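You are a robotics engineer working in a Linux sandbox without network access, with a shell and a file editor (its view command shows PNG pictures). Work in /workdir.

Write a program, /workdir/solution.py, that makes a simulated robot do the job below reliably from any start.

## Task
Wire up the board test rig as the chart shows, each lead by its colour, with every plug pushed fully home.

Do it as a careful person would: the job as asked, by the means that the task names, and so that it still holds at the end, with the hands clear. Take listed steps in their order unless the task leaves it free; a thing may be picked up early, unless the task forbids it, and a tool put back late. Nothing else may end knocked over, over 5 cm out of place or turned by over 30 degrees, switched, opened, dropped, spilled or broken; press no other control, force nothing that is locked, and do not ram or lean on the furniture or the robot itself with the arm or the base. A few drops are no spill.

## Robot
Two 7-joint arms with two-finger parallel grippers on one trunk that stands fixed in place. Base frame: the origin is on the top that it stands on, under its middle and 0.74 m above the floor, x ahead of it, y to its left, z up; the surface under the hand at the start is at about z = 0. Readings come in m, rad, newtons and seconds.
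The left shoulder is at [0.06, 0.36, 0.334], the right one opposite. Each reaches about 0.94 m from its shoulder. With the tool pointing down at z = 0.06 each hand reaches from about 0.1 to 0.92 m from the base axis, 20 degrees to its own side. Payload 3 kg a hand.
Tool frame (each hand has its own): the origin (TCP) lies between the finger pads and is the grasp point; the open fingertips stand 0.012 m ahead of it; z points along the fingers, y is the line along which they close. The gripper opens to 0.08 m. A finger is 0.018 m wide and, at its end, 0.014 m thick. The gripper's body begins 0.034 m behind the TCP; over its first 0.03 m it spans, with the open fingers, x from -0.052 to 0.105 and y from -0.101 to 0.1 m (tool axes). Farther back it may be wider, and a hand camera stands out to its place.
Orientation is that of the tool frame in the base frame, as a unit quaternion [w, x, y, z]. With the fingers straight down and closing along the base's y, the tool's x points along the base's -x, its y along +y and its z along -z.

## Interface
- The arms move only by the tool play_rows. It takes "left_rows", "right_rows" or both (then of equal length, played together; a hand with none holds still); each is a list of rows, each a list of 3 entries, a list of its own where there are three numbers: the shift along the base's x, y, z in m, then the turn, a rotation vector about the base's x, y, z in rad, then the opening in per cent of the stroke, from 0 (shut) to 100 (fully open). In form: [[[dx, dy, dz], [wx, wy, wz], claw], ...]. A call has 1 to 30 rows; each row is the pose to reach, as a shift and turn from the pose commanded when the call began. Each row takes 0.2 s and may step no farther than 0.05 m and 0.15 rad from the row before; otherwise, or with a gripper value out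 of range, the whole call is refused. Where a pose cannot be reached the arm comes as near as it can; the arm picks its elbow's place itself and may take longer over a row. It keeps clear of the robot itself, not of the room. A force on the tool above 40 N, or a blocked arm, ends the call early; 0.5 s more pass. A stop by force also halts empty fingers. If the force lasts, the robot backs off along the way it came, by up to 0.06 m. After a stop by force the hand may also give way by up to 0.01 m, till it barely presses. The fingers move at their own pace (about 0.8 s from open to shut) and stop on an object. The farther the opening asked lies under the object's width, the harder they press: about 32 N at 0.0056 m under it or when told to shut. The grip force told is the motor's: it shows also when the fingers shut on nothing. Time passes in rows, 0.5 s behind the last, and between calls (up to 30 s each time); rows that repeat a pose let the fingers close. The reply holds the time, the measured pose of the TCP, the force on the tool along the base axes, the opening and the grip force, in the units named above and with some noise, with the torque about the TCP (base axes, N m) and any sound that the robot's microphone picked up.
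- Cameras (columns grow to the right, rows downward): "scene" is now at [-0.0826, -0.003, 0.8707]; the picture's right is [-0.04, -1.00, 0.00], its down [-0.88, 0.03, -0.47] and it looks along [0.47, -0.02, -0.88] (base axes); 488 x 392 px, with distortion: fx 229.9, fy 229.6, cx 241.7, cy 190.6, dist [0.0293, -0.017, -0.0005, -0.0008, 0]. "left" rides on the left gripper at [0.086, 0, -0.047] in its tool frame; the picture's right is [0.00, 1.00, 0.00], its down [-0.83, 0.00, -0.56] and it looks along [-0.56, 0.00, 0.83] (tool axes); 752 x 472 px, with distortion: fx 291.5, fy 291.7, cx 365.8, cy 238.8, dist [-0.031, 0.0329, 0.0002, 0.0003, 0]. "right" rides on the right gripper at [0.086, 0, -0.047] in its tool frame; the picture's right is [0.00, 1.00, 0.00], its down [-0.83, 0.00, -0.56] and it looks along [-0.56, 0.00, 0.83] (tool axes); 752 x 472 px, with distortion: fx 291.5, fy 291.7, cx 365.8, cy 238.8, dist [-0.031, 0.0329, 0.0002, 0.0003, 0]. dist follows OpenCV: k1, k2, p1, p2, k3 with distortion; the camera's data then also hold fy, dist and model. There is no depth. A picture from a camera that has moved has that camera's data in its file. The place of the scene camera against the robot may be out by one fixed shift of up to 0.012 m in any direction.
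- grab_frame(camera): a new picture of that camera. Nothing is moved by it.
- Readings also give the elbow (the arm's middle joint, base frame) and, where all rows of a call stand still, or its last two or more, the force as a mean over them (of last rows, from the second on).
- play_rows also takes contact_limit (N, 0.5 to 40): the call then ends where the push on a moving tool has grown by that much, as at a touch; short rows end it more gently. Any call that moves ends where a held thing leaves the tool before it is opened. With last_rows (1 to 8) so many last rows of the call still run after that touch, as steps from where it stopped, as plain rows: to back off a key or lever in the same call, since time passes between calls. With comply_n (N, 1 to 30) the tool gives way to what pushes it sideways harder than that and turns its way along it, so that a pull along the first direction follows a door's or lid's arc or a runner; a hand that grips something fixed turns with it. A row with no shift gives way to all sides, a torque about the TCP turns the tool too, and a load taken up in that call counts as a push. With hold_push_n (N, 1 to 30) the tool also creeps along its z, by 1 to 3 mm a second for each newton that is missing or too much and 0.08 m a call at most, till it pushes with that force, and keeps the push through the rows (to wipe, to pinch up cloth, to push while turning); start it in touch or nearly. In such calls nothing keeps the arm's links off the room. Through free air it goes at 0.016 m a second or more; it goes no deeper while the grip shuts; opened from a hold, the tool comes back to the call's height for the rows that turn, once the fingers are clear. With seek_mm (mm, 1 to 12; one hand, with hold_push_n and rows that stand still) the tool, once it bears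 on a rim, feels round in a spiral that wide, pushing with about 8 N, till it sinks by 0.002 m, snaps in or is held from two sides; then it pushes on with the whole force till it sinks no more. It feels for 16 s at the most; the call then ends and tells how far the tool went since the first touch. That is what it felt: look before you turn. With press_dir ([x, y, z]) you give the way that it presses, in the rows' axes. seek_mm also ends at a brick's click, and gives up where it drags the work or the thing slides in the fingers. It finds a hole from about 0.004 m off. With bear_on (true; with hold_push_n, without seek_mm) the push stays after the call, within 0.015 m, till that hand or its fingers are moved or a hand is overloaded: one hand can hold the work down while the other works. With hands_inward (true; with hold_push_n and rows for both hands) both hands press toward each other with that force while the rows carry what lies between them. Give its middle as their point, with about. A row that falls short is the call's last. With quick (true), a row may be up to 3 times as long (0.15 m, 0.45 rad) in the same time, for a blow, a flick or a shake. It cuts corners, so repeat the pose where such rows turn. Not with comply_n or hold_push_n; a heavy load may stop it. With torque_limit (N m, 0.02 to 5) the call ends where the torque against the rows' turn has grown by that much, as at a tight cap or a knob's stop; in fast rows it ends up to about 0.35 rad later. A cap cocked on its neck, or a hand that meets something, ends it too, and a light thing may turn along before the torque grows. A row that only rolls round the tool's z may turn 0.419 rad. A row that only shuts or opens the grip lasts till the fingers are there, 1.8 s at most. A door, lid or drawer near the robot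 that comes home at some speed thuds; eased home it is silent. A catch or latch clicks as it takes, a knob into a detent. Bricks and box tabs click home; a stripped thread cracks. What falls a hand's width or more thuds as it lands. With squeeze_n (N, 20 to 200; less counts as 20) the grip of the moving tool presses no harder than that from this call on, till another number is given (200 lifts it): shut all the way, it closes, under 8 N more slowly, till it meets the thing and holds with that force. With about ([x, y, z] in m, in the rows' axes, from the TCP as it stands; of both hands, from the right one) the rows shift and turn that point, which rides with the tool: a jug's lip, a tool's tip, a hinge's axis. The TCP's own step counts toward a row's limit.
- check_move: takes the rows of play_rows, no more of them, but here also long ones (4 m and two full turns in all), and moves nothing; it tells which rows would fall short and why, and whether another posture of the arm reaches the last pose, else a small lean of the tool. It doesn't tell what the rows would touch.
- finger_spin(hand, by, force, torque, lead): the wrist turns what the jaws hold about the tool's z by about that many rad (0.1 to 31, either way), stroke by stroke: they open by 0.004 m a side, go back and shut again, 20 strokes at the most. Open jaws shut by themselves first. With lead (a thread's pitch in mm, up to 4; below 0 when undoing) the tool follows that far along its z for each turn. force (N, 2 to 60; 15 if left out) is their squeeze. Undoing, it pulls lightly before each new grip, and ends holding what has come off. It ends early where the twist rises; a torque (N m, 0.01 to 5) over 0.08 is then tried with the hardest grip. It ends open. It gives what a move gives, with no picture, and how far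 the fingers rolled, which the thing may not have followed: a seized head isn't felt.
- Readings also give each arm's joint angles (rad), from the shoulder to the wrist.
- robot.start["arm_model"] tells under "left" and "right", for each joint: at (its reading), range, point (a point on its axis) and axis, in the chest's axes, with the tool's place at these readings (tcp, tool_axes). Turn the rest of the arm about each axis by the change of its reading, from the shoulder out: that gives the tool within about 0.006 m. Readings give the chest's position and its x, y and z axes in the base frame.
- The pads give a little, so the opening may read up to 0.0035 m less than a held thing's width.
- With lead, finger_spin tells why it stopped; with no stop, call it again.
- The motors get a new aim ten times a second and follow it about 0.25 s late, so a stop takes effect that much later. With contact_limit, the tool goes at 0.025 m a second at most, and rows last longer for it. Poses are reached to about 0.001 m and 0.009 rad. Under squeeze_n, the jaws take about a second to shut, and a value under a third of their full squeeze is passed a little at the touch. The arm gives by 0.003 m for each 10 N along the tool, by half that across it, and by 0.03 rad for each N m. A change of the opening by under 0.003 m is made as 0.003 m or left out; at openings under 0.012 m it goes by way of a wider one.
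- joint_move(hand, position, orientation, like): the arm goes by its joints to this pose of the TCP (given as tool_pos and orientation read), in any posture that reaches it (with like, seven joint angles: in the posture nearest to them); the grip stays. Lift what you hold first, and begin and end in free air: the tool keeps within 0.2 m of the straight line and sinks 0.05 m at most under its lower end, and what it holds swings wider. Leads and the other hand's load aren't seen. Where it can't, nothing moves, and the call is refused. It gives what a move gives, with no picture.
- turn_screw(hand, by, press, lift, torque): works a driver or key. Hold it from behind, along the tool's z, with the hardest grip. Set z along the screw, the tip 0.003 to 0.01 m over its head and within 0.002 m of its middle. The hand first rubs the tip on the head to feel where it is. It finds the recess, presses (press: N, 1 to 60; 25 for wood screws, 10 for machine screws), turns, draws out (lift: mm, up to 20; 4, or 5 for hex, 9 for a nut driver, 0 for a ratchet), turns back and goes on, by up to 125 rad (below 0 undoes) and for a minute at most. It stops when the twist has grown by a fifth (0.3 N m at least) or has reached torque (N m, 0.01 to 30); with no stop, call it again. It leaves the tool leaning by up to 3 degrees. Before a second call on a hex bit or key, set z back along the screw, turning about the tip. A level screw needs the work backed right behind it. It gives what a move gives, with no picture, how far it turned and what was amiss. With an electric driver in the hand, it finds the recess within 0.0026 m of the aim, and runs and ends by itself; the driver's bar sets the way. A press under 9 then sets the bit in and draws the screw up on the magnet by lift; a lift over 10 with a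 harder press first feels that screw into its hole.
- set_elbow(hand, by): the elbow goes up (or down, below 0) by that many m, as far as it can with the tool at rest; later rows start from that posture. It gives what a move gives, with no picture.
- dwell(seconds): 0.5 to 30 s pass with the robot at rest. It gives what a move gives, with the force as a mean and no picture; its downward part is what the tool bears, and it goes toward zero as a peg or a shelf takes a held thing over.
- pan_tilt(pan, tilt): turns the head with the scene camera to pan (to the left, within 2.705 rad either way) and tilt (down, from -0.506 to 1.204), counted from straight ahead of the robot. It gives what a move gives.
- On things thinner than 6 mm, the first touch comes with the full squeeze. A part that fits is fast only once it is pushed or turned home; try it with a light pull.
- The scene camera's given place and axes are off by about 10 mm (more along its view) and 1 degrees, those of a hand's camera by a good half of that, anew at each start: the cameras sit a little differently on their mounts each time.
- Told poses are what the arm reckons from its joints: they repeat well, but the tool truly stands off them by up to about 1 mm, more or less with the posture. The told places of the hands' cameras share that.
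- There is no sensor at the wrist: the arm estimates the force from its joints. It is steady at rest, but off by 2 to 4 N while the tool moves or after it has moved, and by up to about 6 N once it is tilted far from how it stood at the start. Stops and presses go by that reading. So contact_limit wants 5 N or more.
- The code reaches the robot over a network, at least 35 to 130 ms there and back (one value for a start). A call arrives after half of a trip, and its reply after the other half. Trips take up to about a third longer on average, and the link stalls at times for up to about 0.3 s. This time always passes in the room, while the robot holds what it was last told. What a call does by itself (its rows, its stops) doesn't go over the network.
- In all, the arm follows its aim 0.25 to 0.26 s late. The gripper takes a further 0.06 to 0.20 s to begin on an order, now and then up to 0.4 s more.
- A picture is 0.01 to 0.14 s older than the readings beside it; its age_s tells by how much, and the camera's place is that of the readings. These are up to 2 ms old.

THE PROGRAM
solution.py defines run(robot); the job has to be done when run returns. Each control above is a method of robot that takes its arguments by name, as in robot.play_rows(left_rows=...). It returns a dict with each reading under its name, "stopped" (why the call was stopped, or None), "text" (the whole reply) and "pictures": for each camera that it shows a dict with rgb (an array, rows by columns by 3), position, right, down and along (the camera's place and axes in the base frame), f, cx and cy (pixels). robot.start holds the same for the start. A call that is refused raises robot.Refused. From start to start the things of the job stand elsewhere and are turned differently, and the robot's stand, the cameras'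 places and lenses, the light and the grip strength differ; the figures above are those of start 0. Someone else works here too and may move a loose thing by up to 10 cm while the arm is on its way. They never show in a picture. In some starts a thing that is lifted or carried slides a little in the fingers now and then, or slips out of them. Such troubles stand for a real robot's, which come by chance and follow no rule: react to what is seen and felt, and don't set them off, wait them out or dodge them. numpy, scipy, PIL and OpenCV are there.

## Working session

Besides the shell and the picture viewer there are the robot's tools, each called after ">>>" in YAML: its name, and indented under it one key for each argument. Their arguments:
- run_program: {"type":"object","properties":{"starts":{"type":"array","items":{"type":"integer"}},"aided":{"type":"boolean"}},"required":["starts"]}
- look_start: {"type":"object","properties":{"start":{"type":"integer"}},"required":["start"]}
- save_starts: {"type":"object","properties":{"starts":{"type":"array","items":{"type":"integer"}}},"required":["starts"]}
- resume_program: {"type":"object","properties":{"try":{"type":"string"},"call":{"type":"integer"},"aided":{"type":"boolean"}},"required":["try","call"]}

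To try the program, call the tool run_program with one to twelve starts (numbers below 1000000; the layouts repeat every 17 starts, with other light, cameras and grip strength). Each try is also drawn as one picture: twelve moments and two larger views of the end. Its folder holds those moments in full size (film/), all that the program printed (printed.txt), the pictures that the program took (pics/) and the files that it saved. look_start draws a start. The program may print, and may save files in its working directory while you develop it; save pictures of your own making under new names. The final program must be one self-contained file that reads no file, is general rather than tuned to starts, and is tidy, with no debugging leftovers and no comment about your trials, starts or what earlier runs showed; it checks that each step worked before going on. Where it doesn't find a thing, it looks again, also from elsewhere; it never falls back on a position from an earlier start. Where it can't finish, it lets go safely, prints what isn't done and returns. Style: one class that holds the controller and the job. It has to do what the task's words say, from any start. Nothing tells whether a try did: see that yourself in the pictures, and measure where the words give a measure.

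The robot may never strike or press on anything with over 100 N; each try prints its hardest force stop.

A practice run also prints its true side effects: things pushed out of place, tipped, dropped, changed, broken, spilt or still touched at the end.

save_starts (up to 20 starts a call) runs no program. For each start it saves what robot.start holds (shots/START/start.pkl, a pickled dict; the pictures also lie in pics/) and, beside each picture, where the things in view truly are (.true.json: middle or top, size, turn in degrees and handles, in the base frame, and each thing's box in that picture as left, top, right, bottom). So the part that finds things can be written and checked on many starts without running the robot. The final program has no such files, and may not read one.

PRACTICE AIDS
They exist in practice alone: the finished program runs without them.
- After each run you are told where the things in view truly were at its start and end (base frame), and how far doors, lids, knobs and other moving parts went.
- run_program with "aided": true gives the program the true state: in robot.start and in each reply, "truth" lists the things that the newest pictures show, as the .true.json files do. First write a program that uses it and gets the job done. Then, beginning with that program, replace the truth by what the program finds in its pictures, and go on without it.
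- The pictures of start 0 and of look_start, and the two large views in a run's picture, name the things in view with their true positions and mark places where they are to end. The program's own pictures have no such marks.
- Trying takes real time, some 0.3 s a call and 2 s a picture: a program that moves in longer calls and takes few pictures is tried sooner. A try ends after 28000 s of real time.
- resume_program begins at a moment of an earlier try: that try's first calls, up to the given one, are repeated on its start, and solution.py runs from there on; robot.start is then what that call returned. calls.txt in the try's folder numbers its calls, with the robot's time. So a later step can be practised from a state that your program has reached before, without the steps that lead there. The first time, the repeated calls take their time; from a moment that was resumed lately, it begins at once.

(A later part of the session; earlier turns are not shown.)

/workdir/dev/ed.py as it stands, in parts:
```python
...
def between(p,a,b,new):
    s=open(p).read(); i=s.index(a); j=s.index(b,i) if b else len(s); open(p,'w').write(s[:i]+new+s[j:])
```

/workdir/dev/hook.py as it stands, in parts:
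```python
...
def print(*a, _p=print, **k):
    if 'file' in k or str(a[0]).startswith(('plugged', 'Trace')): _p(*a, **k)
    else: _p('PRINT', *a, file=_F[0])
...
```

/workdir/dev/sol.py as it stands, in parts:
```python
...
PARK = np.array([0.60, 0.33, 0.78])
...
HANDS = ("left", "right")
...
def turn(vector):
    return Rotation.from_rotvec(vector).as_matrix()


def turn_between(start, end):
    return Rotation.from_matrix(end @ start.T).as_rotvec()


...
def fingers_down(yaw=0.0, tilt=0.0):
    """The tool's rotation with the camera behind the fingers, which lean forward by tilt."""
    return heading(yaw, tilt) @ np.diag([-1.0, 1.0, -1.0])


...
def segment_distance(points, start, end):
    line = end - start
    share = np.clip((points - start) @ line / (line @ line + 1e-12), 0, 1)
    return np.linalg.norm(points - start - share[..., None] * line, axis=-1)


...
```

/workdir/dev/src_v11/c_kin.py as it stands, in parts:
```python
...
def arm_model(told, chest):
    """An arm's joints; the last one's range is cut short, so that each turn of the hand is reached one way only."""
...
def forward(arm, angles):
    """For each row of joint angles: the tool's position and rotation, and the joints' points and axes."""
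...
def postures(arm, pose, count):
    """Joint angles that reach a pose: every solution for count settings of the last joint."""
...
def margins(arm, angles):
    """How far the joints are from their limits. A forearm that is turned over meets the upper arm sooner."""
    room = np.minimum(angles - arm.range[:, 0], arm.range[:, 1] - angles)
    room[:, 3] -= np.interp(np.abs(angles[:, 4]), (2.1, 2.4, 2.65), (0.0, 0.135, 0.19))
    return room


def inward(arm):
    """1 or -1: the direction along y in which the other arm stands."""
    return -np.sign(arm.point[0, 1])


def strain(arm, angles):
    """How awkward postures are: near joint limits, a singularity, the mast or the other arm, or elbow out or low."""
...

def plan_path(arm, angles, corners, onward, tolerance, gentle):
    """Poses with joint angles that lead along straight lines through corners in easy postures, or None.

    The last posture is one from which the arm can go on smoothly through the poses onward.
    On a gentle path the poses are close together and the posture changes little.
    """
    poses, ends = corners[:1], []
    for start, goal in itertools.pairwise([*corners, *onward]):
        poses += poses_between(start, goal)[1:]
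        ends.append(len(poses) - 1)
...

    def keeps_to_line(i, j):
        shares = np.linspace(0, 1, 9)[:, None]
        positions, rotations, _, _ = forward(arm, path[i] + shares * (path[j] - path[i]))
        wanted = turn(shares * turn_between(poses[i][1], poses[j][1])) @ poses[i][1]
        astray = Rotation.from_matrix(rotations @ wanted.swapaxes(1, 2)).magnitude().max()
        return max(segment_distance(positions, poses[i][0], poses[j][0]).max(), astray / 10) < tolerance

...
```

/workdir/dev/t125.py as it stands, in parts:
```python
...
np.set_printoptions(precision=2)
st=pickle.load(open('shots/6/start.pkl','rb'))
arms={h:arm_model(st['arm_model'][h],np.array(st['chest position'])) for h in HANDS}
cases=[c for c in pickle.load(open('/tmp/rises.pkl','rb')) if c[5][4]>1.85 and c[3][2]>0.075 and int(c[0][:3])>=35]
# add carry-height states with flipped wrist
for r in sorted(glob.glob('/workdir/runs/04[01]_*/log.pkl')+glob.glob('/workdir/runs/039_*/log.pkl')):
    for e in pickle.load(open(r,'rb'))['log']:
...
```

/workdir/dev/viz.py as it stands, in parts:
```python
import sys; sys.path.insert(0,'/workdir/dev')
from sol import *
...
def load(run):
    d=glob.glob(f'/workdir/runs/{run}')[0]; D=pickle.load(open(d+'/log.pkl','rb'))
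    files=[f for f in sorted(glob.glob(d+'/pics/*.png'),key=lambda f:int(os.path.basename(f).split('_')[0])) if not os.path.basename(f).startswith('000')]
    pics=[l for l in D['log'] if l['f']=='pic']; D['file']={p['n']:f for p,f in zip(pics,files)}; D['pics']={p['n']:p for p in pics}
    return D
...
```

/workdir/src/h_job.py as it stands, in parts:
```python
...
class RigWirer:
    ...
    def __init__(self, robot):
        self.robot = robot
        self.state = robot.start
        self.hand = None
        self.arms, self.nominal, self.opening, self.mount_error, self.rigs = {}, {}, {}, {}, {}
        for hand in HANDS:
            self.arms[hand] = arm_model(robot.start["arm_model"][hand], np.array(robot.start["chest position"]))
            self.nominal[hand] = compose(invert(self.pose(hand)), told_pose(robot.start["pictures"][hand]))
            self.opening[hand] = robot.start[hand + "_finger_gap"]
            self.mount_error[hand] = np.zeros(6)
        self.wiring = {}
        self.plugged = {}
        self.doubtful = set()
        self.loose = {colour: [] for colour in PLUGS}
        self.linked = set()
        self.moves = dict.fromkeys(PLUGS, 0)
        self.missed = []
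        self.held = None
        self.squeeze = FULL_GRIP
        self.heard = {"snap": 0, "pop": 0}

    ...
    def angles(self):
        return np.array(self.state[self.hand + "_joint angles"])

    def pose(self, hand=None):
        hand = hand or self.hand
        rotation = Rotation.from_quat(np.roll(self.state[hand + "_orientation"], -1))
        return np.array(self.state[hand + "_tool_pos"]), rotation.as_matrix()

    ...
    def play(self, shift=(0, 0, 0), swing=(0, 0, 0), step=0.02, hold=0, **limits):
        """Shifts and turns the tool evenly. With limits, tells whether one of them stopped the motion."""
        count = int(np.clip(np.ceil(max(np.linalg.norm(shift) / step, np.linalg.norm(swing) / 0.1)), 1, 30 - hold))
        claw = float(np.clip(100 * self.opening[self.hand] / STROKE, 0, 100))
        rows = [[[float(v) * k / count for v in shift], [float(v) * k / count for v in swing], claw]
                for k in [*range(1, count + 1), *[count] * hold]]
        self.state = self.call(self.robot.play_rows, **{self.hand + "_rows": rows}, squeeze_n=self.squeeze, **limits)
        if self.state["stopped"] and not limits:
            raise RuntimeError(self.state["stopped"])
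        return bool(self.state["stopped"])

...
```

```bash
cd /workdir; cp dev/src_v11/h_job.py src/h_job.py; python3 - <<'E'
import sys
sys.path.insert(0,'/workdir/dev'); from ed import *
sub('c_kin.py',('''def plan_path(arm,''','''def straying(arm, start, goal):
    """How far the tool strays from the straight line while the joints go evenly from one stop to another."""
    shares = np.linspace(0, 1, 9)[:, None]
    positions, rotations, _, _ = forward(arm, start[1] + shares * (goal[1] - start[1]))
    wanted = turn(shares * turn_between(start[0][1], goal[0][1])) @ start[0][1]
    askew = Rotation.from_matrix(rotations @ wanted.swapaxes(1, 2)).magnitude().max()
    return max(segment_distance(positions, start[0][0], goal[0][0]).max(), askew / 10)


def stops_between(arm, start, goal, tolerance):
    """The stops up to a goal that keep the tool on its line while the arm changes its posture."""
    if straying(arm, start, goal) > tolerance:
        pose = (start[0][0] + goal[0][0]) / 2, turn(turn_between(start[0][1], goal[0][1]) / 2) @ start[0][1]
        options = postures(arm, pose, 480)
        ways = np.maximum(*(np.linalg.norm(options - angles, axis=1) for _, angles in (start, goal)))
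        if len(options) and ways.min() < 0.85 * np.linalg.norm(goal[1] - start[1]):
            middle = pose, options[ways.argmin()]
            return stops_between(arm, start, middle, tolerance) + stops_between(arm, middle, goal, tolerance)
    return [goal]


def plan_path(arm,'''),('''    """Poses with joint angles that lead along''','''    """Stops, or poses with joint angles, that lead along'''))
between('c_kin.py','''
    def keeps_to_line''',None,'''    points, stops, i = list(zip(poses, path)), [], 0
    for end in ends[:len(corners) - 1]:
        while i < end:
            j = next((j for j in range(min(end, i + 2) if gentle else end, i + 1, -1)
                      if straying(arm, points[i], points[j]) < tolerance), i + 1)
            stops, i = stops + stops_between(arm, points[i], points[j], max(tolerance, 0.02)), j
    return stops
''')
E
sh dev/mk.sh; tail -42 src/c_kin.py
cat > dev/t126.py <<'E'
import sys,time; sys.path.insert(0,'/workdir/dev')
from viz import *
np.set_printoptions(precision=2)
st=pickle.load(open('shots/6/start.pkl','rb'))
arms={h:arm_model(st['arm_model'][h],np.array(st['chest position'])) for h in HANDS}
R0=pickle.load(open('/tmp/rises.pkl','rb'))
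def report(title,items):
    res=[];t0=time.time()
    for tag,h,q,goals,onward,tol in items:
        a=arms[h];t,R,_,_=forward(a,q[None]);t=t[0];R=R[0]
        path=plan_path(a,q,[(t,R),*goals(t,R)],onward(t,R),tol,False)
        if not path: print('none',tag); continue
        qs=[q]+[l for _,l in path]; ast=0;sink=0;dq=0;wr=0;el=0;mm=9
        for q0,q1 in zip(qs,qs[1:]):
            way=q0+np.linspace(0,1,11)[:,None]*(q1-q0)
            tt,_,P,_=forward(a,way)
            ast=max(ast,segment_distance(tt,tt[0],tt[-1]+1e-6).max()); sink=max(sink,min(tt[0,2],tt[-1,2])-tt[:,2].min()); dq=max(dq,np.abs(q1-q0).max())
            wr=max(wr,(-inward(a)*P[:,5,1]).max()); el=max(el,(-inward(a)*P[:,3,1]).max()); mm=min(mm,margins(a,q1[None]).min())
        res.append((ast,sink,dq,len(path),wr,el,mm,strain(a,qs[-1][None])[0],tag,t,q,qs[-1]))
    A=np.array([r[:8] for r in res]); print(title,len(res),'mean',A.mean(0),'max',A.max(0), 'astray>0.025',(A[:,0]>0.025).sum(),'margin<.03',(A[:,6]<0.03).sum(),'%.2fs'%((time.time()-t0)/len(res)))
    for r in sorted(res,key=lambda r:-r[0])[:5]: print('  %.3f %.3f dq %.1f n %d wr %.2f el %.2f m %.2f str %.1f'%r[:8],*r[8:])
def upright(R): return turn(np.cross(R[:,2],[0,0,-1]))@R
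cases=[(c[0],c[2],c[5]) for c in R0 if c[5][4]>1.85 and c[3][2]>0.075 and int(c[0][:3])>=35]
starts=[]
for r in sorted(glob.glob('/workdir/runs/04[01]_*/log.pkl')+glob.glob('/workdir/runs/039_*/log.pkl')):
    for e in pickle.load(open(r,'rb'))['log']:
        if e['f']=='call':
            h=e['hand'];s=e['state'];q=np.array(s[h+'_joint angles']);p=np.array(s[h+'_tool_pos'])
            if 0.093<p[2]<0.097 and q[4]>1.85: cases.append((r.split('/')[-2],h,q))
            if e['n']<9 and e['name']=='play_rows': starts.append((r.split('/')[-2],h,q))
rng=np.random.default_rng(0); cases=[cases[i] for i in rng.permutation(len(cases))[:130]]
report('low',[(n,h,q,lambda t,R:[(np.r_[t[:2],0.16],upright(R))],lambda t,R:[(np.r_[t[:2],0.25],upright(R))],0.015) for n,h,q in cases])
report('cramped',[(c[0],c[2],c[6],lambda t,R:[(np.r_[0.42,t[1]*0.8,0.24],fingers_down(0,-0.35))],lambda t,R:[],0.015) for c in R0 if c[6][4]>2.4 and int(c[0][:3])>=35])
report('start',[(n,h,q,lambda t,R,h=h:[(PARK*[1,-inward(arms[h]),1],fingers_down(0,0.7))],lambda t,R:[],0.05) for n,h,q in starts])
E
python3 dev/t126.py
```

```text
    if straying(arm, start, goal) > tolerance:
        pose = (start[0][0] + goal[0][0]) / 2, turn(turn_between(start[0][1], goal[0][1]) / 2) @ start[0][1]
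        options = postures(arm, pose, 480)
        ways = np.maximum(*(np.linalg.norm(options - angles, axis=1) for _, angles in (start, goal)))
        if len(options) and ways.min() < 0.85 * np.linalg.norm(goal[1] - start[1]):
            middle = pose, options[ways.argmin()]
            return stops_between(arm, start, middle, tolerance) + stops_between(arm, middle, goal, tolerance)
    return [goal]


def plan_path(arm, angles, corners, onward, tolerance, gentle):
    """Stops, or poses with joint angles, that lead along straight lines through corners in easy postures, or None.

    The last posture is one from which the arm can go on smoothly through the poses onward.
    On a gentle path the poses are close together and the posture changes little.
    """
    poses, ends = corners[:1], []
    for start, goal in itertools.pairwise([*corners, *onward]):
        poses += poses_between(start, goal)[1:]
        ends.append(len(poses) - 1)
    last = ends[len(corners) - 2]
    choices, links, totals = [angles[None]], [], np.zeros(1)
    for k in range(1, len(poses)):
        options = postures(arm, poses[k], 240)
        if len(options):
            change = np.sum((options[:, None] - choices[-1]) ** 2, 2)
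            sums = totals + (0.5 * change + 0.3 * change ** 2) * (20 if gentle or k > last else 1)
            totals = sums.min(1) + strain(arm, options) * (2 if k >= last and k in ends else 0.3)
            choices.append(options)
            links.append(sums.argmin(1))
        elif k <= last:
            return None
    index, path = totals.argmin(), [angles] * len(choices)
    for k in range(len(choices) - 1, 0, -1):
        path[k], index = choices[k][index], links[k - 1][index]
    points, stops, i = list(zip(poses, path)), [], 0
    for end in ends[:len(corners) - 1]:
        while i < end:
            j = next((j for j in range(min(end, i + 2) if gentle else end, i + 1, -1)
                      if straying(arm, points[i], points[j]) < tolerance), i + 1)
            stops, i = stops + stops_between(arm, points[i], points[j], max(tolerance, 0.02)), j
    return stops
low 130 mean [0.02 0.   0.78 2.12 0.25 0.18 0.18 1.31] max [ 0.1   0.07  1.9   8.    0.43  0.43  0.65 12.72] astray>0.025 18 margin<.03 15 0.03s
  0.100 0.068 dq 1.9 n 5 wr 0.22 el 0.32 m 0.01 str 1.6 039_start111 [0.36 0.23 0.1 ] [-1.11 -0.44  1.93  2.73  2.62  0.07 -1.69] [ 2.46  0.85 -1.83  2.86  1.11  0.93 -0.34]
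  0.077 0.017 dq 1.5 n 3 wr 0.24 el 0.37 m 0.01 str 12.7 039_start111 [0.32 0.28 0.09] [ 2.08  0.56 -1.01  2.83  2.36 -0.11 -0.65] [ 2.57  1.   -1.92  3.03  1.15  1.02  0.14]
  0.077 0.022 dq 1.5 n 2 wr 0.34 el 0.43 m 0.03 str 7.0 041_start157 [0.33 0.4  0.1 ] [ 1.75  0.19 -1.58  2.86  2.57  0.04 -2.08] [ 2.07  1.05 -1.9   3.01  1.18  1.09 -0.64]
  0.063 0.055 dq 1.6 n 2 wr 0.19 el 0.26 m 0.12 str 2.0 040_start133 [ 0.35 -0.21  0.1 ] [ 0.95  0.15 -0.08  2.73  2.   -0.23 -1.06] [ 2.54  0.85 -1.84  2.86  1.1   0.95 -0.17]
  0.061 0.000 dq 1.4 n 3 wr 0.25 el 0.34 m 0.00 str 7.1 040_start120 [0.33 0.3  0.1 ] [ 1.9   0.34 -1.02  2.87  2.05 -0.12 -0.56] [ 2.5   0.93 -1.95  3.01  1.1   0.97  0.1 ]
cramped 34 mean [0.13 0.07 1.92 2.5  0.22 0.34 0.22 0.26] max [0.16 0.15 2.31 4.   0.41 0.47 0.64 3.  ] astray>0.025 34 margin<.03 0 0.03s
  0.164 0.000 dq 2.3 n 3 wr 0.15 el 0.33 m 0.39 str 0.0 041_start150 [ 0.39 -0.12  0.17] [ 0.61  0.24  0.14  2.22  2.85 -0.57 -2.17] [ 1.16 -0.02 -0.6   2.3   0.19  1.16  0.46]
  0.162 0.154 dq 1.7 n 2 wr 0.32 el 0.43 m 0.08 str 0.0 039_start106 [0.39 0.36 0.25] [ 0.7  -0.43 -0.5   2.66  2.57 -0.47 -2.5 ] [ 1.9   0.9  -1.84  2.45  0.76  1.52 -0.49]
  0.160 0.130 dq 2.1 n 2 wr 0.23 el 0.45 m 0.04 str 0.0 035_start99 [ 0.3  -0.22  0.23] [ 1.32 -0.43 -0.76  2.66  2.86 -0.57 -3.45] [ 2.    0.98 -1.77  2.34  0.9   1.63 -0.3 ]
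  0.155 0.144 dq 1.7 n 2 wr 0.41 el 0.47 m 0.08 str 0.0 040_start128 [0.36 0.45 0.25] [ 0.64 -0.56 -0.73  2.68  2.49 -0.57 -2.73] [ 1.67  1.16 -1.83  2.45  0.86  1.66 -0.79]
  0.154 0.141 dq 1.7 n 2 wr 0.38 el 0.45 m 0.11 str 0.0 040_start125 [0.38 0.42 0.25] [ 0.69 -0.47 -0.67  2.64  2.55 -0.54 -2.66] [ 1.78  0.99 -1.84  2.46  0.78  1.56 -0.64]
start 73 mean [0.19 0.18 1.91 2.96 0.35 0.42 0.47 0.31] max [0.25 0.24 2.44 3.   0.51 0.43 0.47 0.31] astray>0.025 73 margin<.03 0 0.04s
  0.250 0.239 dq 2.4 n 2 wr 0.49 el 0.40 m 0.42 str 0.3 041_start179 [0.42 0.37 0.52] [-0.04 -0.61 -0.    2.17 -0.01  1.58 -0.04] [ 2.18  0.32 -2.39  1.38  0.33  1.29 -0.13]
  0.248 0.235 dq 2.4 n 2 wr 0.49 el 0.40 m 0.43 str 0.3 041_start148 [0.42 0.37 0.52] [-0.   -0.6  -0.01  2.16 -0.01  1.58 -0.01] [ 2.18  0.32 -2.39  1.38  0.33  1.29 -0.13]
  0.228 0.216 dq 2.1 n 3 wr 0.42 el 0.43 m 0.43 str 0.3 039_start116 [ 0.44 -0.36  0.52] [-0.02 -0.55  0.02  2.13  0.01  1.56  0.  ] [ 2.18  0.32 -2.39  1.38  0.33  1.29 -0.13]
  0.222 0.210 dq 2.1 n 3 wr 0.38 el 0.42 m 0.47 str 0.3 039_start118 [ 0.45 -0.32  0.52] [ 0.02 -0.5   0.07  2.09  0.03  1.55  0.07] [ 2.18  0.32 -2.39  1.38  0.33  1.29 -0.13]
  0.222 0.210 dq 2.1 n 3 wr 0.42 el 0.43 m 0.45 str 0.3 041_start152 [ 0.45 -0.36  0.52] [-0.01 -0.52  0.01  2.1   0.01  1.55  0.  ] [ 2.18  0.32 -2.39  1.38  0.33  1.29 -0.13]
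```

```bash
cd /workdir; ls; ls dev | head -100; wc -l src/*.py; diff -r src dev/src_v11 | head -120
```

```text
dev
pics
runs
shots
solution.py
src
start0
base.py
cam.py
ed.py
ev.py
ex1.py
ex2.py
ex3.py
ex4.py
ex5.py
ex6.py
ex7.py
hook.py
keep_041.py
kin.py
mk.sh
mkset.py
mkset2.py
mont.py
mot.py
over.py
pics.py
res.py
res2.py
sc.py
show.sh
sock.py
sol.py
src_v1
src_v10
src_v11
src_v2
src_v3
src_v4
src_v5
src_v6
src_v7
src_v8
src_v9
stat.py
t100.py
t101.py
t102.py
t110.py
t111.py
t112.py
t113.py
t114.py
t115.py
t120.py
t121.py
t122.py
t123.py
t124.py
t125.py
t126.py
t20.py
t21.py
t22.py
t23.py
t24.py
t30.py
t31.py
t32.py
t33.py
t40.py
t41.py
t42.py
t43.py
t44.py
t45.py
t50.py
t51.py
t52.py
t53.py
t54.py
t60.py
t61.py
t62.py
t63.py
t64.py
t65.py
t70.py
t71.py
t72.py
t73.py
t74.py
t75.py
t76.py
t77.py
t78.py
t80.py
t81.py
t82.py
t83.py
t84.py
t85.py
t90.py
t91.py
t92.py
tops.py
    74 src/a_head.py
    59 src/b_geom.py
   200 src/c_kin.py
    59 src/d_cam.py
   176 src/e_sock.py
   271 src/f_plug.py
   327 src/g_plan.py
   757 src/h_job.py
  1923 total
diff -r src/c_kin.py dev/src_v11/c_kin.py
148,168d147
< def straying(arm, start, goal):
<     """How far the tool strays from the straight line while the joints go evenly from one stop to another."""
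<     shares = np.linspace(0, 1, 9)[:, None]
<     positions, rotations, _, _ = forward(arm, start[1] + shares * (goal[1] - start[1]))
<     wanted = turn(shares * turn_between(start[0][1], goal[0][1])) @ start[0][1]
<     askew = Rotation.from_matrix(rotations @ wanted.swapaxes(1, 2)).magnitude().max()
<     return max(segment_distance(positions, start[0][0], goal[0][0]).max(), askew / 10)
< 
< 
< def stops_between(arm, start, goal, tolerance):
<     """The stops up to a goal that keep the tool on its line while the arm changes its posture."""
<     if straying(arm, start, goal) > tolerance:
<         pose = (start[0][0] + goal[0][0]) / 2, turn(turn_between(start[0][1], goal[0][1]) / 2) @ start[0][1]
<         options = postures(arm, pose, 480)
<         ways = np.maximum(*(np.linalg.norm(options - angles, axis=1) for _, angles in (start, goal)))
<         if len(options) and ways.min() < 0.85 * np.linalg.norm(goal[1] - start[1]):
<             middle = pose, options[ways.argmin()]
<             return stops_between(arm, start, middle, tolerance) + stops_between(arm, middle, goal, tolerance)
<     return [goal]
< 
< 
170c149
<     """Stops, or poses with joint angles, that lead along straight lines through corners in easy postures, or None.
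---
>     """Poses with joint angles that lead along straight lines through corners in easy postures, or None.
194c173,181
<     points, stops, i = list(zip(poses, path)), [], 0
---
> 
>     def keeps_to_line(i, j):
>         shares = np.linspace(0, 1, 9)[:, None]
>         positions, rotations, _, _ = forward(arm, path[i] + shares * (path[j] - path[i]))
>         wanted = turn(shares * turn_between(poses[i][1], poses[j][1])) @ poses[i][1]
>         astray = Rotation.from_matrix(rotations @ wanted.swapaxes(1, 2)).magnitude().max()
>         return max(segment_distance(positions, poses[i][0], poses[j][0]).max(), astray / 10) < tolerance
> 
>     stops = [0]
196,200c183,187
<         while i < end:
<             j = next((j for j in range(min(end, i + 2) if gentle else end, i + 1, -1)
<                       if straying(arm, points[i], points[j]) < tolerance), i + 1)
<             stops, i = stops + stops_between(arm, points[i], points[j], max(tolerance, 0.02)), j
<     return stops
---
>         while stops[-1] < end:
>             i = stops[-1]
>             farthest = min(end, i + 2) if gentle else end
>             stops.append(next((j for j in range(farthest, i + 1, -1) if keeps_to_line(i, j)), i + 1))
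>     return [(poses[k], path[k]) for k in stops[1:]]
diff -r src/g_plan.py dev/src_v11/g_plan.py
189c189
<         pose = spot + [-grasp.behind, 0, np.clip(grasp.tool[0][2], 0.014, 0.017)], fingers_down(0, grasp.tilt)
---
>         pose = spot + [-grasp.behind, 0, min(grasp.tool[0][2], 0.017)], fingers_down(0, grasp.tilt)
```

```bash
cd /workdir; cp dev/src_v11/c_kin.py src/; cat src/a_head.py src/b_geom.py src/g_plan.py
```

```text
"""Wires up the board test rig: each lead goes, by its colour, to the sockets that the chart shows.

Poses are (position, rotation matrix) pairs in the base frame. The rig's frame has its origin on
the bench under the RAIL socket, x into the instruments and y to the left. A plug's frame has its
origin where the pin leaves the body, and x along the pin.
"""
import contextlib
import functools
import itertools
from types import SimpleNamespace

import cv2
import numpy as np
from scipy.optimize import least_squares, linear_sum_assignment
from scipy.spatial import cKDTree
from scipy.spatial.transform import Rotation

# The rig: the sockets' places along its front, and each instrument's span and height.
SOCKETS = {
    "supply +": 0.329, "supply EARTH": 0.293, "supply -": 0.257,
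    "current meter A": 0.201, "current meter mA": 0.165, "current meter COM": 0.129,
    "jig BAT+": 0.072, "jig BAT-": 0.036, "jig RAIL": 0.0, "jig GND": -0.036, "jig USB": -0.072,
    "voltage meter V": -0.131, "voltage meter COM": -0.167, "flash unit USB": -0.239,
}
SOCKET_HEIGHT = 0.040
INSTRUMENTS = [(0.234, 0.348, 0.110), (0.105, 0.219, 0.100), (-0.094, 0.093, 0.075),
               (-0.190, -0.110, 0.100), (-0.272, -0.205, 0.075)]

# The chart behind the rig: about where its drawing of the instruments is, and how far it leans back.
CHART_MIDDLE, CHART_LEAN = np.array([0.195, 0.0, 0.35]), 0.26

# The plugs by the colour of the lead: their sizes, the widest gap of fingers that hold one fit for use,
# and the depth at which its pin has surely entered a socket.
BODY_LENGTH, BOOT_LENGTH, EDGE_RADIUS = 0.028, 0.010, 0.0025
BANANA = SimpleNamespace(half_width=0.006, half_height=0.006, pin=0.014, widest=0.0139, entered=0.005)
USB = SimpleNamespace(half_width=0.008, half_height=0.005, pin=0.009, widest=0.0163, entered=0.0025)
PLUGS = {"black": BANANA, "red": BANANA, "green": BANANA, "yellow": BANANA, "white": USB, "blue": BANANA}

# The colour scores at which a pixel begins to have a lead's colour, and has it wholly.
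COLOUR_SCALES = {"black": (0.4, 0.8), "red": (0.3, 0.9), "green": (0.12, 0.42), "yellow": (0.35, 0.95),
                 "white": (0.05, 0.35), "blue": (0.18, 0.56)}
SHADE_SCALES = {"black": (0.2, 1.2), "white": (-0.3, 0.4)}

# The robot: the mast of the head, the left hand's waiting place, a hand's corners, where the arms stand,
# and the point between the pads that a hand's camera faces (tool frame).
MAST = np.zeros(3), np.array([-0.2, 0.0, 0.62])
PARK = np.array([0.60, 0.33, 0.78])
HAND_CORNERS = np.array([[0.1, 0.0, -0.06], [0.0, 0.1, -0.06], [0.0, -0.1, -0.06]])
BASES = np.array([[0.06, 0.36], [0.06, -0.36]])
PAD_FRONT = np.array([0.009, 0.0, 0.001])
HANDS = ("left", "right")
STROKE = 0.08
FINGER_THICKNESS = 0.014
EMPTY_GAP, THICKEST_CABLE = 0.0005, 0.008
GIVE = 0.0003  # how far an arm yields to a force, in m for each N
LIGHT_GRIP, FULL_GRIP = 20, 200

# The job: how far behind its front a plug is held, and the fingers' heights over the bench when
# they carry a plug, pass over the rig, are clear of all leads, draw a plugged lead taut and have a
# whole lead hanging from them.
GRIP_BACK = 0.021
CARRY_HEIGHT = 0.095
CLEAR_HEIGHT = 0.135
FREE_HEIGHT = 0.25
TAUT_HEIGHT = 0.42
HANG_HEIGHT = 0.505
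OUT_LIMIT = 0.0035  # a plug that seems to stand farther out of its socket is not home

# Loose leads: the places along the rig where one may be laid, the distance between its plugs there, and
# the hand's way to land it (back from and aside of the far plug's spot, down, turned and leaning).
SLOTS = np.arange(-0.36, 0.431, 0.01)
LEAD_WIDTH = 0.05
LANDING = ((0.02, 0.02, 0.0, 2.7, 0.1), (0.02, 0.02, 0.06, 2.7, 0.2), (0.07, 0.025, 0.15, 2.7, 0.35),
           (0.11, 0.035, 0.25, 2.5, 0.4), (0.09, 0.07, 0.32, 1.3, 0.35))

# ---------------------------------------------------------------- geometry

def turn(vector):
    return Rotation.from_rotvec(vector).as_matrix()


def turn_between(start, end):
    return Rotation.from_matrix(end @ start.T).as_rotvec()


def heading(yaw, pitch=0.0):
    """A frame whose x axis points along yaw and rises by pitch."""
    return turn([0, 0, yaw]) @ turn([0, -pitch, 0])


def yaw_of(rotation):
    return np.arctan2(rotation[1, 0], rotation[0, 0])


def fingers_down(yaw=0.0, tilt=0.0):
    """The tool's rotation with the camera behind the fingers, which lean forward by tilt."""
    return heading(yaw, tilt) @ np.diag([-1.0, 1.0, -1.0])


def place(pose, points):
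    return pose[0] + np.asarray(points, float) @ pose[1].T


def within(pose, points):
    return (np.asarray(points, float) - pose[0]) @ pose[1]


def compose(outer, inner):
    return place(outer, inner[0]), outer[1] @ inner[1]


def invert(pose):
    return -pose[0] @ pose[1], pose[1].T


def shifted(pose, shift):
    return pose[0] + shift, pose[1]


def segment_distance(points, start, end):
    line = end - start
    share = np.clip((points - start) @ line / (line @ line + 1e-12), 0, 1)
    return np.linalg.norm(points - start - share[..., None] * line, axis=-1)


def box_points(xs, ys, zs, step):
    axes = [np.linspace(low, high, int((high - low) / step) + 2) for low, high in (xs, ys, zs)]
    return np.array(list(itertools.product(*axes)))


def socket_point(rig, name):
    return place(rig, [0, SOCKETS[name], SOCKET_HEIGHT])


# ---------------------------------------------------------------- choosing grasps

HAND_POINTS = np.vstack([
    box_points((-0.022, 0.022), (-0.101, 0.101), (-0.034, -0.034), 0.011),
    box_points((-0.028, 0.028), (-0.103, 0.103), (-0.075, -0.055), 0.03),
    box_points((-0.052, -0.029), (-0.018, 0.018), (-0.045, -0.045), 0.004),
    box_points((-0.052, -0.052), (-0.018, 0.018), (-0.082, -0.045), 0.012),
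    box_points((0.094, 0.094), (-0.022, 0.022), (-0.049, -0.049), 0.011),
    box_points((0.109, 0.109), (-0.022, 0.022), (-0.068, -0.068), 0.011)])


def clearance(tool, opening, rig, plugged):
    """How far the hand stays from the instruments and the plugs in them, at a pose and straight above it."""
    outer = opening / 2 + FINGER_THICKNESS
    fingers = box_points((-0.009, 0.009), (-outer, outer), (-0.034, 0.012), 0.015)
    x, y, z = within(rig, place(tool, np.vstack([HAND_POINTS, fingers]))).T[..., None]
    blocks = [(0.0, right - 0.008, left + 0.008, top) for right, left, top in INSTRUMENTS]
    blocks += [(0.042, SOCKETS[name] - 0.008, SOCKETS[name] + 0.008, SOCKET_HEIGHT + 0.006) for name in plugged]
    depth, right, left, top = np.array(blocks).T
    gaps = np.maximum([-depth - x, np.maximum(right - y, y - left), z - top], 0)
    return np.linalg.norm(gaps, axis=0).min()


def grasp_pose(plug, grasp):
    """The tool's pose for a grasp on a lying plug or its cable."""
    point = place(plug, grasp.point)
    point[2] = grasp.height + 0.012 * np.cos(grasp.tilt) + 0.009 * np.sin(grasp.tilt)
    return point, fingers_down(yaw_of(plug[1]) + grasp.yaw, grasp.tilt)


def under_fingers(points, tool, opening, margin=0.0):
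    """The area of a bench map's points that lies under or between the open fingers."""
    frame = tool[0], heading(yaw_of(-tool[1]))
    return area_within(points, frame, (-0.011 - 2 * margin, 0.014 + margin), opening / 2 + FINGER_THICKNESS + margin)


def make_grasp(plug, point, yaw, behind, skew, tilt):
    """A grasp at a point and yaw in the plug's frame, which lies that far along the lead behind the body's middle.

    On the body, the fingertips stay above lying cables.
    """
    on_body = abs(behind) < 0.015
    width = 0.007 if behind > 0.015 else 2 * plug.shape.half_width - 0.004 * (not on_body)
    grasp = SimpleNamespace(point=point, yaw=yaw + skew, tilt=tilt, on_body=on_body, behind=max(behind, 0),
                            height=0.0012 if on_body else 0.0003, ahead=plug.pose[1][:, 0], onward=[],
                            opening=(width + 0.018 * abs(np.sin(skew))) / np.cos(skew) + 0.009)
    tool = grasp_pose(plug.pose, grasp)
    grasp.bodies = under_fingers(plug.bodies, tool, grasp.opening)
    grasp.lying = under_fingers(plug.lying, tool, grasp.opening, 0.001)
    grasp.hanging = under_fingers(plug.hanging, tool, grasp.opening, 0.003)
    if on_body and grasp.lying > 12:
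        grasp.height = 0.0042
    grasp.tool = grasp_pose(plug.pose, grasp)
    return grasp


def can_take(arm, rig, plugged, grasp):
    """Whether the wrist can turn that far, which is farther inward than outward, and the hand has room."""
    return (-1.6 < inward(arm) * yaw_of(-grasp.tool[1]) < 2.9
            and clearance(grasp.tool, grasp.opening, rig, plugged) > 0.0045)


def misses_near(tool, missed):
    return sum(np.linalg.norm(tool[0][:2] - grasp.tool[0][:2]) < 0.008 for grasp in missed)


def creep(plug, grasp):
    """How far a plug slides forward while fingers that shut askew turn it square."""
    return min(1.4 * plug.shape.half_width * grasp.yaw ** 2, 0.004)


def hold_on(tool, plug, grasp, forward=0.0):
    """The pose in the tool of a plug that lay flat and that the fingers have centred, squared and slid forward."""
    rotation = heading(yaw_of(-tool[1]))
    front = np.r_[tool[0][:2], plug.shape.half_height] + rotation @ ([forward, 0, 0] - grasp.point)
    return compose(invert(tool), (front, rotation))


def plugging_grasp(arm, rig, plugged, missed, plug, name):
    """The cost of the best grasp with which this arm can take a plug and push it into a socket, and that grasp."""
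    options, point, socket = [], np.array([-GRIP_BACK, 0, 0]), (socket_point(rig, name), rig[1])
    for share, tilt in itertools.product(np.arange(0, 0.81, 0.2), np.arange(0.25, 0.56, 0.025)):
        skew = -np.clip(yaw_of(plug.pose[1]), -share, share)
        grasp = make_grasp(plug, point, 0.0, GRIP_BACK - BODY_LENGTH / 2, skew, tilt)
        home = compose(socket, invert(hold_on(grasp.tool, plug, grasp)))
        home = shifted(home, [0, 0, 0.0012 - grasp.height])
        grasp.onward = [shifted(grasp.tool, [0, 0, 0.08]), shifted(home, [0, 0, 0.045]), home]
        if (grasp.bodies < 10 and misses_near(grasp.tool, missed) < 2 and can_take(arm, rig, plugged, grasp)
                and clearance(home, 2 * plug.shape.half_width + 0.009, rig, []) > 0.002):
            cost = 3 * tilt + 3 * skew ** 2 + share / 10 + (grasp.lying > 12) + min(grasp.hanging / 50, 4)
            options.append((cost, grasp, home))
    options = sorted(options, key=lambda option: option[0])[:25]
    costs = [cost + max(least_strain(arm, pose) for pose in (grasp.tool, shifted(grasp.tool, [0, 0, 0.11]), home))
             for cost, grasp, home in options]
    return (min(costs), options[np.argmin(costs)][1]) if options and min(costs) < 10 else (np.inf, None)


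def socket_grasp(rig, plug, socket):
    """The most upright grasp on a plug in a socket that leaves the hand room to push it home."""
    grasp = SimpleNamespace(point=np.array([-GRIP_BACK, 0, 0]), yaw=0.0, on_body=True, behind=0.007,
                            height=SOCKET_HEIGHT - plug.shape.half_height + 0.0012,
                            opening=2 * plug.shape.half_width + 0.009)
    for grasp.tilt in np.arange(0.25, 0.56, 0.025):
        if clearance(grasp_pose(socket, grasp), grasp.opening, rig, []) > 0.002:
            break
    grasp.tool = grasp_pose((plug.pose[0], socket[1]), grasp)
    return grasp


def fetching_grasp(arm, rig, plugged, missed, plug):
    """The cost of the best grasp on a plug, its pin or its cable, to bring it to a better place, and that grasp.

    Where the cable runs alongside that of the lead's other plug, a grasp would take both. Fingers that are
    far askew push the plug off by its body before they reach its pin.
    """
    options, fronts = [], [(place(plug.pose, [x, 0, 0]), plug.cable[0][1]) for x in (0.01, -0.003)]
    for index, frame in enumerate(fronts + plug.cable[:20], -len(fronts)):
        point, rotation = compose(invert(plug.pose), frame)
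        doubled = index > 1 and any(np.linalg.norm(frame[0] - other) < 0.009 for other, _ in plug.other_cable)
        cost = 6 * doubled + (0.5 + 0.2 * index if index > 1 else 0.8 * max(-index, 0))
        cost += 2 * (index > 1) * sum(miss.behind > 0.015 for miss in missed)
        widest = 0.6 if index < -1 else 0.9
        for skew, tilt in itertools.product(np.arange(-widest, widest + 0.01, 0.3), (0.0, 0.2, 0.4)):
            grasp = make_grasp(plug, point, yaw_of(rotation), 0.01 * index, skew, tilt)
            grasp.ahead = frame[1][:, 0]
            if can_take(arm, rig, plugged, grasp):
                options.append((cost + grasp.bodies / 4 + grasp.lying / (150 if grasp.on_body else 25)
                                + grasp.hanging / 50 + 4 * np.sin(skew) ** 2 + tilt
                                + 3 * misses_near(grasp.tool, missed), grasp))
    options = sorted(options, key=lambda option: option[0])[:50]
    costs = [cost + max(least_strain(arm, shifted(grasp.tool, [0, 0, up])) for up in (0, 0.11))
             for cost, grasp in options]
    return (min(costs), options[np.argmin(costs)][1]) if options and min(costs) < 60 else (np.inf, None)


def sweep_start(rig, plugged, plug, tool):
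    """How far aside the shut fingers come down, clear of the hanging cables, to push them out of the way."""
    options = [(np.inf, np.zeros(3))]
    for distance, angle in itertools.product(np.arange(0, 0.046, 0.0075), np.arange(16) * np.pi / 8):
        shift = distance * rig[1] @ heading(angle)[:, 0]
        start = shifted(tool, shift + [0, 0, 0.01])
        if clearance(start, 0.0, rig, plugged) > 0.004:
            taut = max(distance * np.cos(angle), 0)
            options.append((under_fingers(plug.hanging, start, 0.0, 0.003) / 25 + 25 * distance + 80 * taut, shift))
    return min(options, key=lambda option: option[0])[1]


# ---------------------------------------------------------------- choosing places

def rig_y(rig, plug):
    return within(rig, plug.middle)[1]


def cramping(points):
    """By how much plugs at these points lie too near to an arm's base for the hand to take them leaning forward."""
    offsets = (points[..., None, :2] - BASES) * [1, 1.3]
    return np.maximum(0.315 - np.linalg.norm(offsets, axis=-1).min(-1), 0)


def clear_spots(rig, bench, colour, wanted, other_end, asides=(0.0,)):
    """Places for a plug to lie in front of the rig, with their costs, the best first.

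    A good place is near the rig's y = wanted, on that side of the lead's other end, which is at
    y = other_end, and clear of the other leads at each of some distances aside.
    """
    others = [lead for name, lead in bench.leads.items() if name != colour]
    unseen = bench.grid[~bench.seen][::9]
    points = within(rig, np.vstack([lead.raised for lead in others] + [unseen]))[:, :2]
    weights = np.concatenate([np.full(len(lead.raised), 1.5 + 2 * lead.hangs) + lead.wide for lead in others]
                             + [np.full(len(unseen), 2.0)])
    options = []
    for depth, y in itertools.product(np.arange(0.08, 0.161, 0.01), wanted + np.arange(-0.14, 0.141, 0.007)):
        if SLOTS[0] - 0.04 < y < SLOTS[-1] + 0.04:
            covered = sum(weights @ np.exp(-np.sum(((points - [-depth, y + aside]) / [0.03, 0.028]) ** 2, axis=1))
                          for aside in asides) / 200
            width = (y - other_end) * np.sign(wanted - other_end)
            cost = (covered + 8 * abs(y - wanted) + 150 * (y - wanted) ** 2 + 8 * abs(depth - 0.09) + (width < 0)
                    + 80 * max(0.045 - abs(width), 0) + 30 * max(abs(width) - 0.22, 0))
            spot = place(rig, [-depth, y, 0])
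            options.append((cost + 150 * cramping(spot), spot))
    return sorted(options, key=lambda option: option[0])


def laying_pose(arm, spots, grasp):
    """The cost of the best of some spots for a held plug, and the tool's pose that lays it there, facing the rig."""
    options = []
    for cost, spot in spots[:120:2]:
        pose = spot + [-grasp.behind, 0, np.clip(grasp.tool[0][2], 0.014, 0.017)], fingers_down(0, grasp.tilt)
        options.append((cost + least_strain(arm, pose) / 3, pose))
    return min(options, key=lambda option: option[0])


def lifting_path(arm, bend, grasp):
    """The cost of the best way to lift a whole lead by a plug, and its tool poses.

    The hand goes up over the lead's bend, so that a lead that is hooked into it is not dragged toward the rig.
    """
    side, options = inward(arm), []
    for x, aside in itertools.product((0.27, 0.3, 0.33, 0.36), (-0.1, -0.05, 0.0, 0.05, 0.1, 0.15)):
        path = [(np.array([x, bend[1] + aside * side, z]), fingers_down(side * yaw))
                for z, yaw in ((0.17, 0.8), (HANG_HEIGHT - grasp.behind, 2.1))]
        off_bend = np.linalg.norm((path[0][0] - bend)[:2])
        options.append((15 * off_bend + max(least_strain(arm, pose) for pose in path) / 3, path))
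    return min(options, key=lambda option: option[0])


def landing_path(arm, rig, spots, grasp):
    """The cost of the best spot for the far plug of a hanging lead, that spot, and the tool's poses to land it.

    The held plug is led round in a U. It always points the way it goes, so that the lead gets no twist.
    """
    side, top, options = inward(arm), HANG_HEIGHT - grasp.behind, []
    for cost, spot in spots[:90:3]:
        path = [(place((spot, rig[1]), [-back, side * aside, max(top - drop, 0.13)]),
                 rig[1] @ heading(0, -lean) @ fingers_down(side * yaw, grasp.tilt))
                for back, aside, drop, yaw, lean in LANDING]
        options.append((cost + max(least_strain(arm, pose) for pose in path) / 3, spot, path))
    return min(options, key=lambda option: option[0])


def pair_up(rig, plugs, names):
    """Pairs of a plug and a socket's name, with costs: the lead's other plug is neither covered nor dragged along."""
    pairs = []
    for plug, name in itertools.product(plugs, names):
        cost = 2 * abs(SOCKETS[name] - rig_y(rig, plug))
        for other in plugs:
            if other is not plug:
                point = within(rig, other.middle)[:2]
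                leg = np.array([[-0.07, SOCKETS[name]], [point[0] - 0.17, rig_y(rig, plug)]])
                gap = min(segment_distance(point, *leg), segment_distance(point, leg[0] * [0, 1], leg[0]))
                cost += 2.5 * np.exp(-(gap / 0.028) ** 2) + 12 * max(abs(SOCKETS[name] - point[1]) - 0.14, 0)
        pairs.append((cost, plug, name))
    return pairs


# ---------------------------------------------------------------- choosing the order

def lead_places(rig, plugs):
    """Points of a loose lead in the rig's frame, its plugs first: as it lies, and as it would lie in each slot."""
    stops, ends = (0, 5, 10, 15), (plugs * 2)[:2]
    lying = [within(rig, plug.cable[:stop + 1][-1][0])[:2] for stop in stops for plug in ends]
    laid = [[-0.09 - 0.01 * stop, side * LEAD_WIDTH / 2] for stop in stops for side in (-1, 1)]
    return np.concatenate([[lying], laid + np.outer(SLOTS, [0, 1])[:, None]])


def covering(ends, places):
    """How badly a lead that hangs in a V between two points along the rig covers a loose lead in each place."""
    depth, aside = -places[..., 0], np.abs(places[..., 1] - np.mean(ends))
    outside = aside - np.interp(depth, (0.07, 0.2), (np.ptp(ends) / 2, 0.02))
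    under = (np.exp(-(np.hypot(np.maximum(outside, 0), np.maximum(depth - 0.2, 0)) / 0.03) ** 2)
             * np.interp(-outside, (0.03, 0.07), (1.0, 0.5)))
    return 1.5 * under[:, :2].sum(1) + 0.3 * under[:, 2:].max(1)


def overlap(first, second):
    """How much two loose leads are in each other's way, for each pair of their places."""
    offsets = (first[:, None, :, None] - second[:, None]) / [0.06, 0.028]
    near = np.exp(-np.sum(offsets ** 2, -1))
    return 4 * np.maximum(near[:, :, :2].max((2, 3)), near[..., :2].max((2, 3))) + 1.0 * near.max((2, 3))


def next_action(rig, wiring, loose, linked, movable):
    """The lead to go on with, the slot to move it to (None: it is plugged in), and whether it is lifted for that.

    A plugged lead hangs over the bench in front of its sockets, where plugs are then hard to take. So all
    orders are played through, in which the leads that would be covered may first be moved to a free slot.
    """
    ends = {colour: np.array([SOCKETS[name] for name in names]) for colour, names in wiring.items()}
    places = {colour: lead_places(rig, plugs) for colour, plugs in loose.items()}
    ys = {colour: places[colour][:, :2, 1].mean(1) for colour in loose}
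    goals = {colour: np.clip(ys[colour], ends[colour].min(), ends[colour].max()) for colour in loose}
    far = {colour: np.interp(np.abs(ys[colour] - goals[colour]), (0.05, 0.19, 0.5), (0, 0.3, 6)) for colour in loose}
    covered = {(top, lead): covering(ends[top], places[lead]) for top in wiring for lead in loose}
    crowded = {pair: overlap(places[pair[0]], places[pair[1]]) for pair in itertools.permutations(loose, 2)}
    slots = place(rig, [[-0.08, y, 0] for y in (0, *SLOTS)])

    def hindered(top, lead, at):
        """A lead is covered by the one that is plugged in, or lies on that one's way to its sockets."""
        return covered[top, lead] + ((ys[lead] - ys[top][at[top]]) * (ys[lead] - goals[top][at[top]]) < 0)

    def partners(lead, at):
        return [other for other in wiring if {lead, other} in linked and not at[lead] and not at.get(other)]

    def dragging(lead, others, at):
        """A lead on its way to its sockets drags a loose one that is hooked into it, and pulls on a plugged one."""
        way = abs(ys[lead][0] - ends[lead].mean())
        return sum(0.2 + 5 * way if other in others else 2.5 for other in partners(lead, at))

    def picking(lead, others, at):
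        costs = [sum(plug.crowding.get(other, 0) for other in others if not at[other]) for plug in loose[lead]]
        return (min(costs) + 0.5 * max(costs)) * (not at[lead])

    def moving(lead, others, at):
        """The costs of moving a lead to each slot, and for which it has to be lifted rather than shifted."""
        lifted = np.abs(ys[lead] - ys[lead][0]) > (0 if partners(lead, at) else 0.2)
        for other in others:
            lifted |= (ys[other][at[other]] - ys[lead][0]) * (ys[other][at[other]] - ys[lead]) < 0
        barred = ((np.abs(slots[:, 1]) > np.where(lifted, 0.26, 0.49)) | lifted & (PLUGS[lead] is USB)
                  | (lead not in movable))
        upset = sum(2.5 if PLUGS[other] is USB else 0.7 for other in partners(lead, at) if other in others)
        return (1 + (0.3 + upset) * lifted + 100 * barred + 100 * cramping(slots)
                + sum(crowded[lead, other][:, at[other]] for other in others)
                + sum(covered[top, lead] for top in wiring if top != lead and top not in others)), lifted

    def outcome(order):
        at, total, actions = dict.fromkeys(order, 0), 0.0, []
        for turn_number, colour in enumerate(order):
            later = order[turn_number + 1:]
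            for rank, lead in [*enumerate(later, 1), (0, colour)]:
                hooked = colour in partners(lead, at) if rank else partners(lead, at)
                if at[lead] or not (hooked or rank and hindered(colour, lead, at)[0] > 0.3):
                    continue
                others = [other for other in (colour, *later) if other != lead]
                costs, lifted = moving(lead, others, at)
                costs[0] = 2.5 * len(partners(lead, at))
                slot = np.argmin(costs + far[lead] + sum(hindered(top, lead, at) for top in others[:rank]))
                if slot:
                    total += costs[slot] + picking(lead, others, at) + 0.01 * len(later)
                    at[lead] = slot
                    actions.append((lead, SLOTS[slot - 1], bool(lifted[slot])))
            total += (far[colour][at[colour]] + dragging(colour, later, at) + picking(colour, later, at)
                      + sum(hindered(colour, lead, at)[at[lead]] for lead in later))
            actions.append((colour, None, False))
        return total, actions

    return min(map(outcome, itertools.permutations(loose)), key=lambda result: result[0])[1][0]
```

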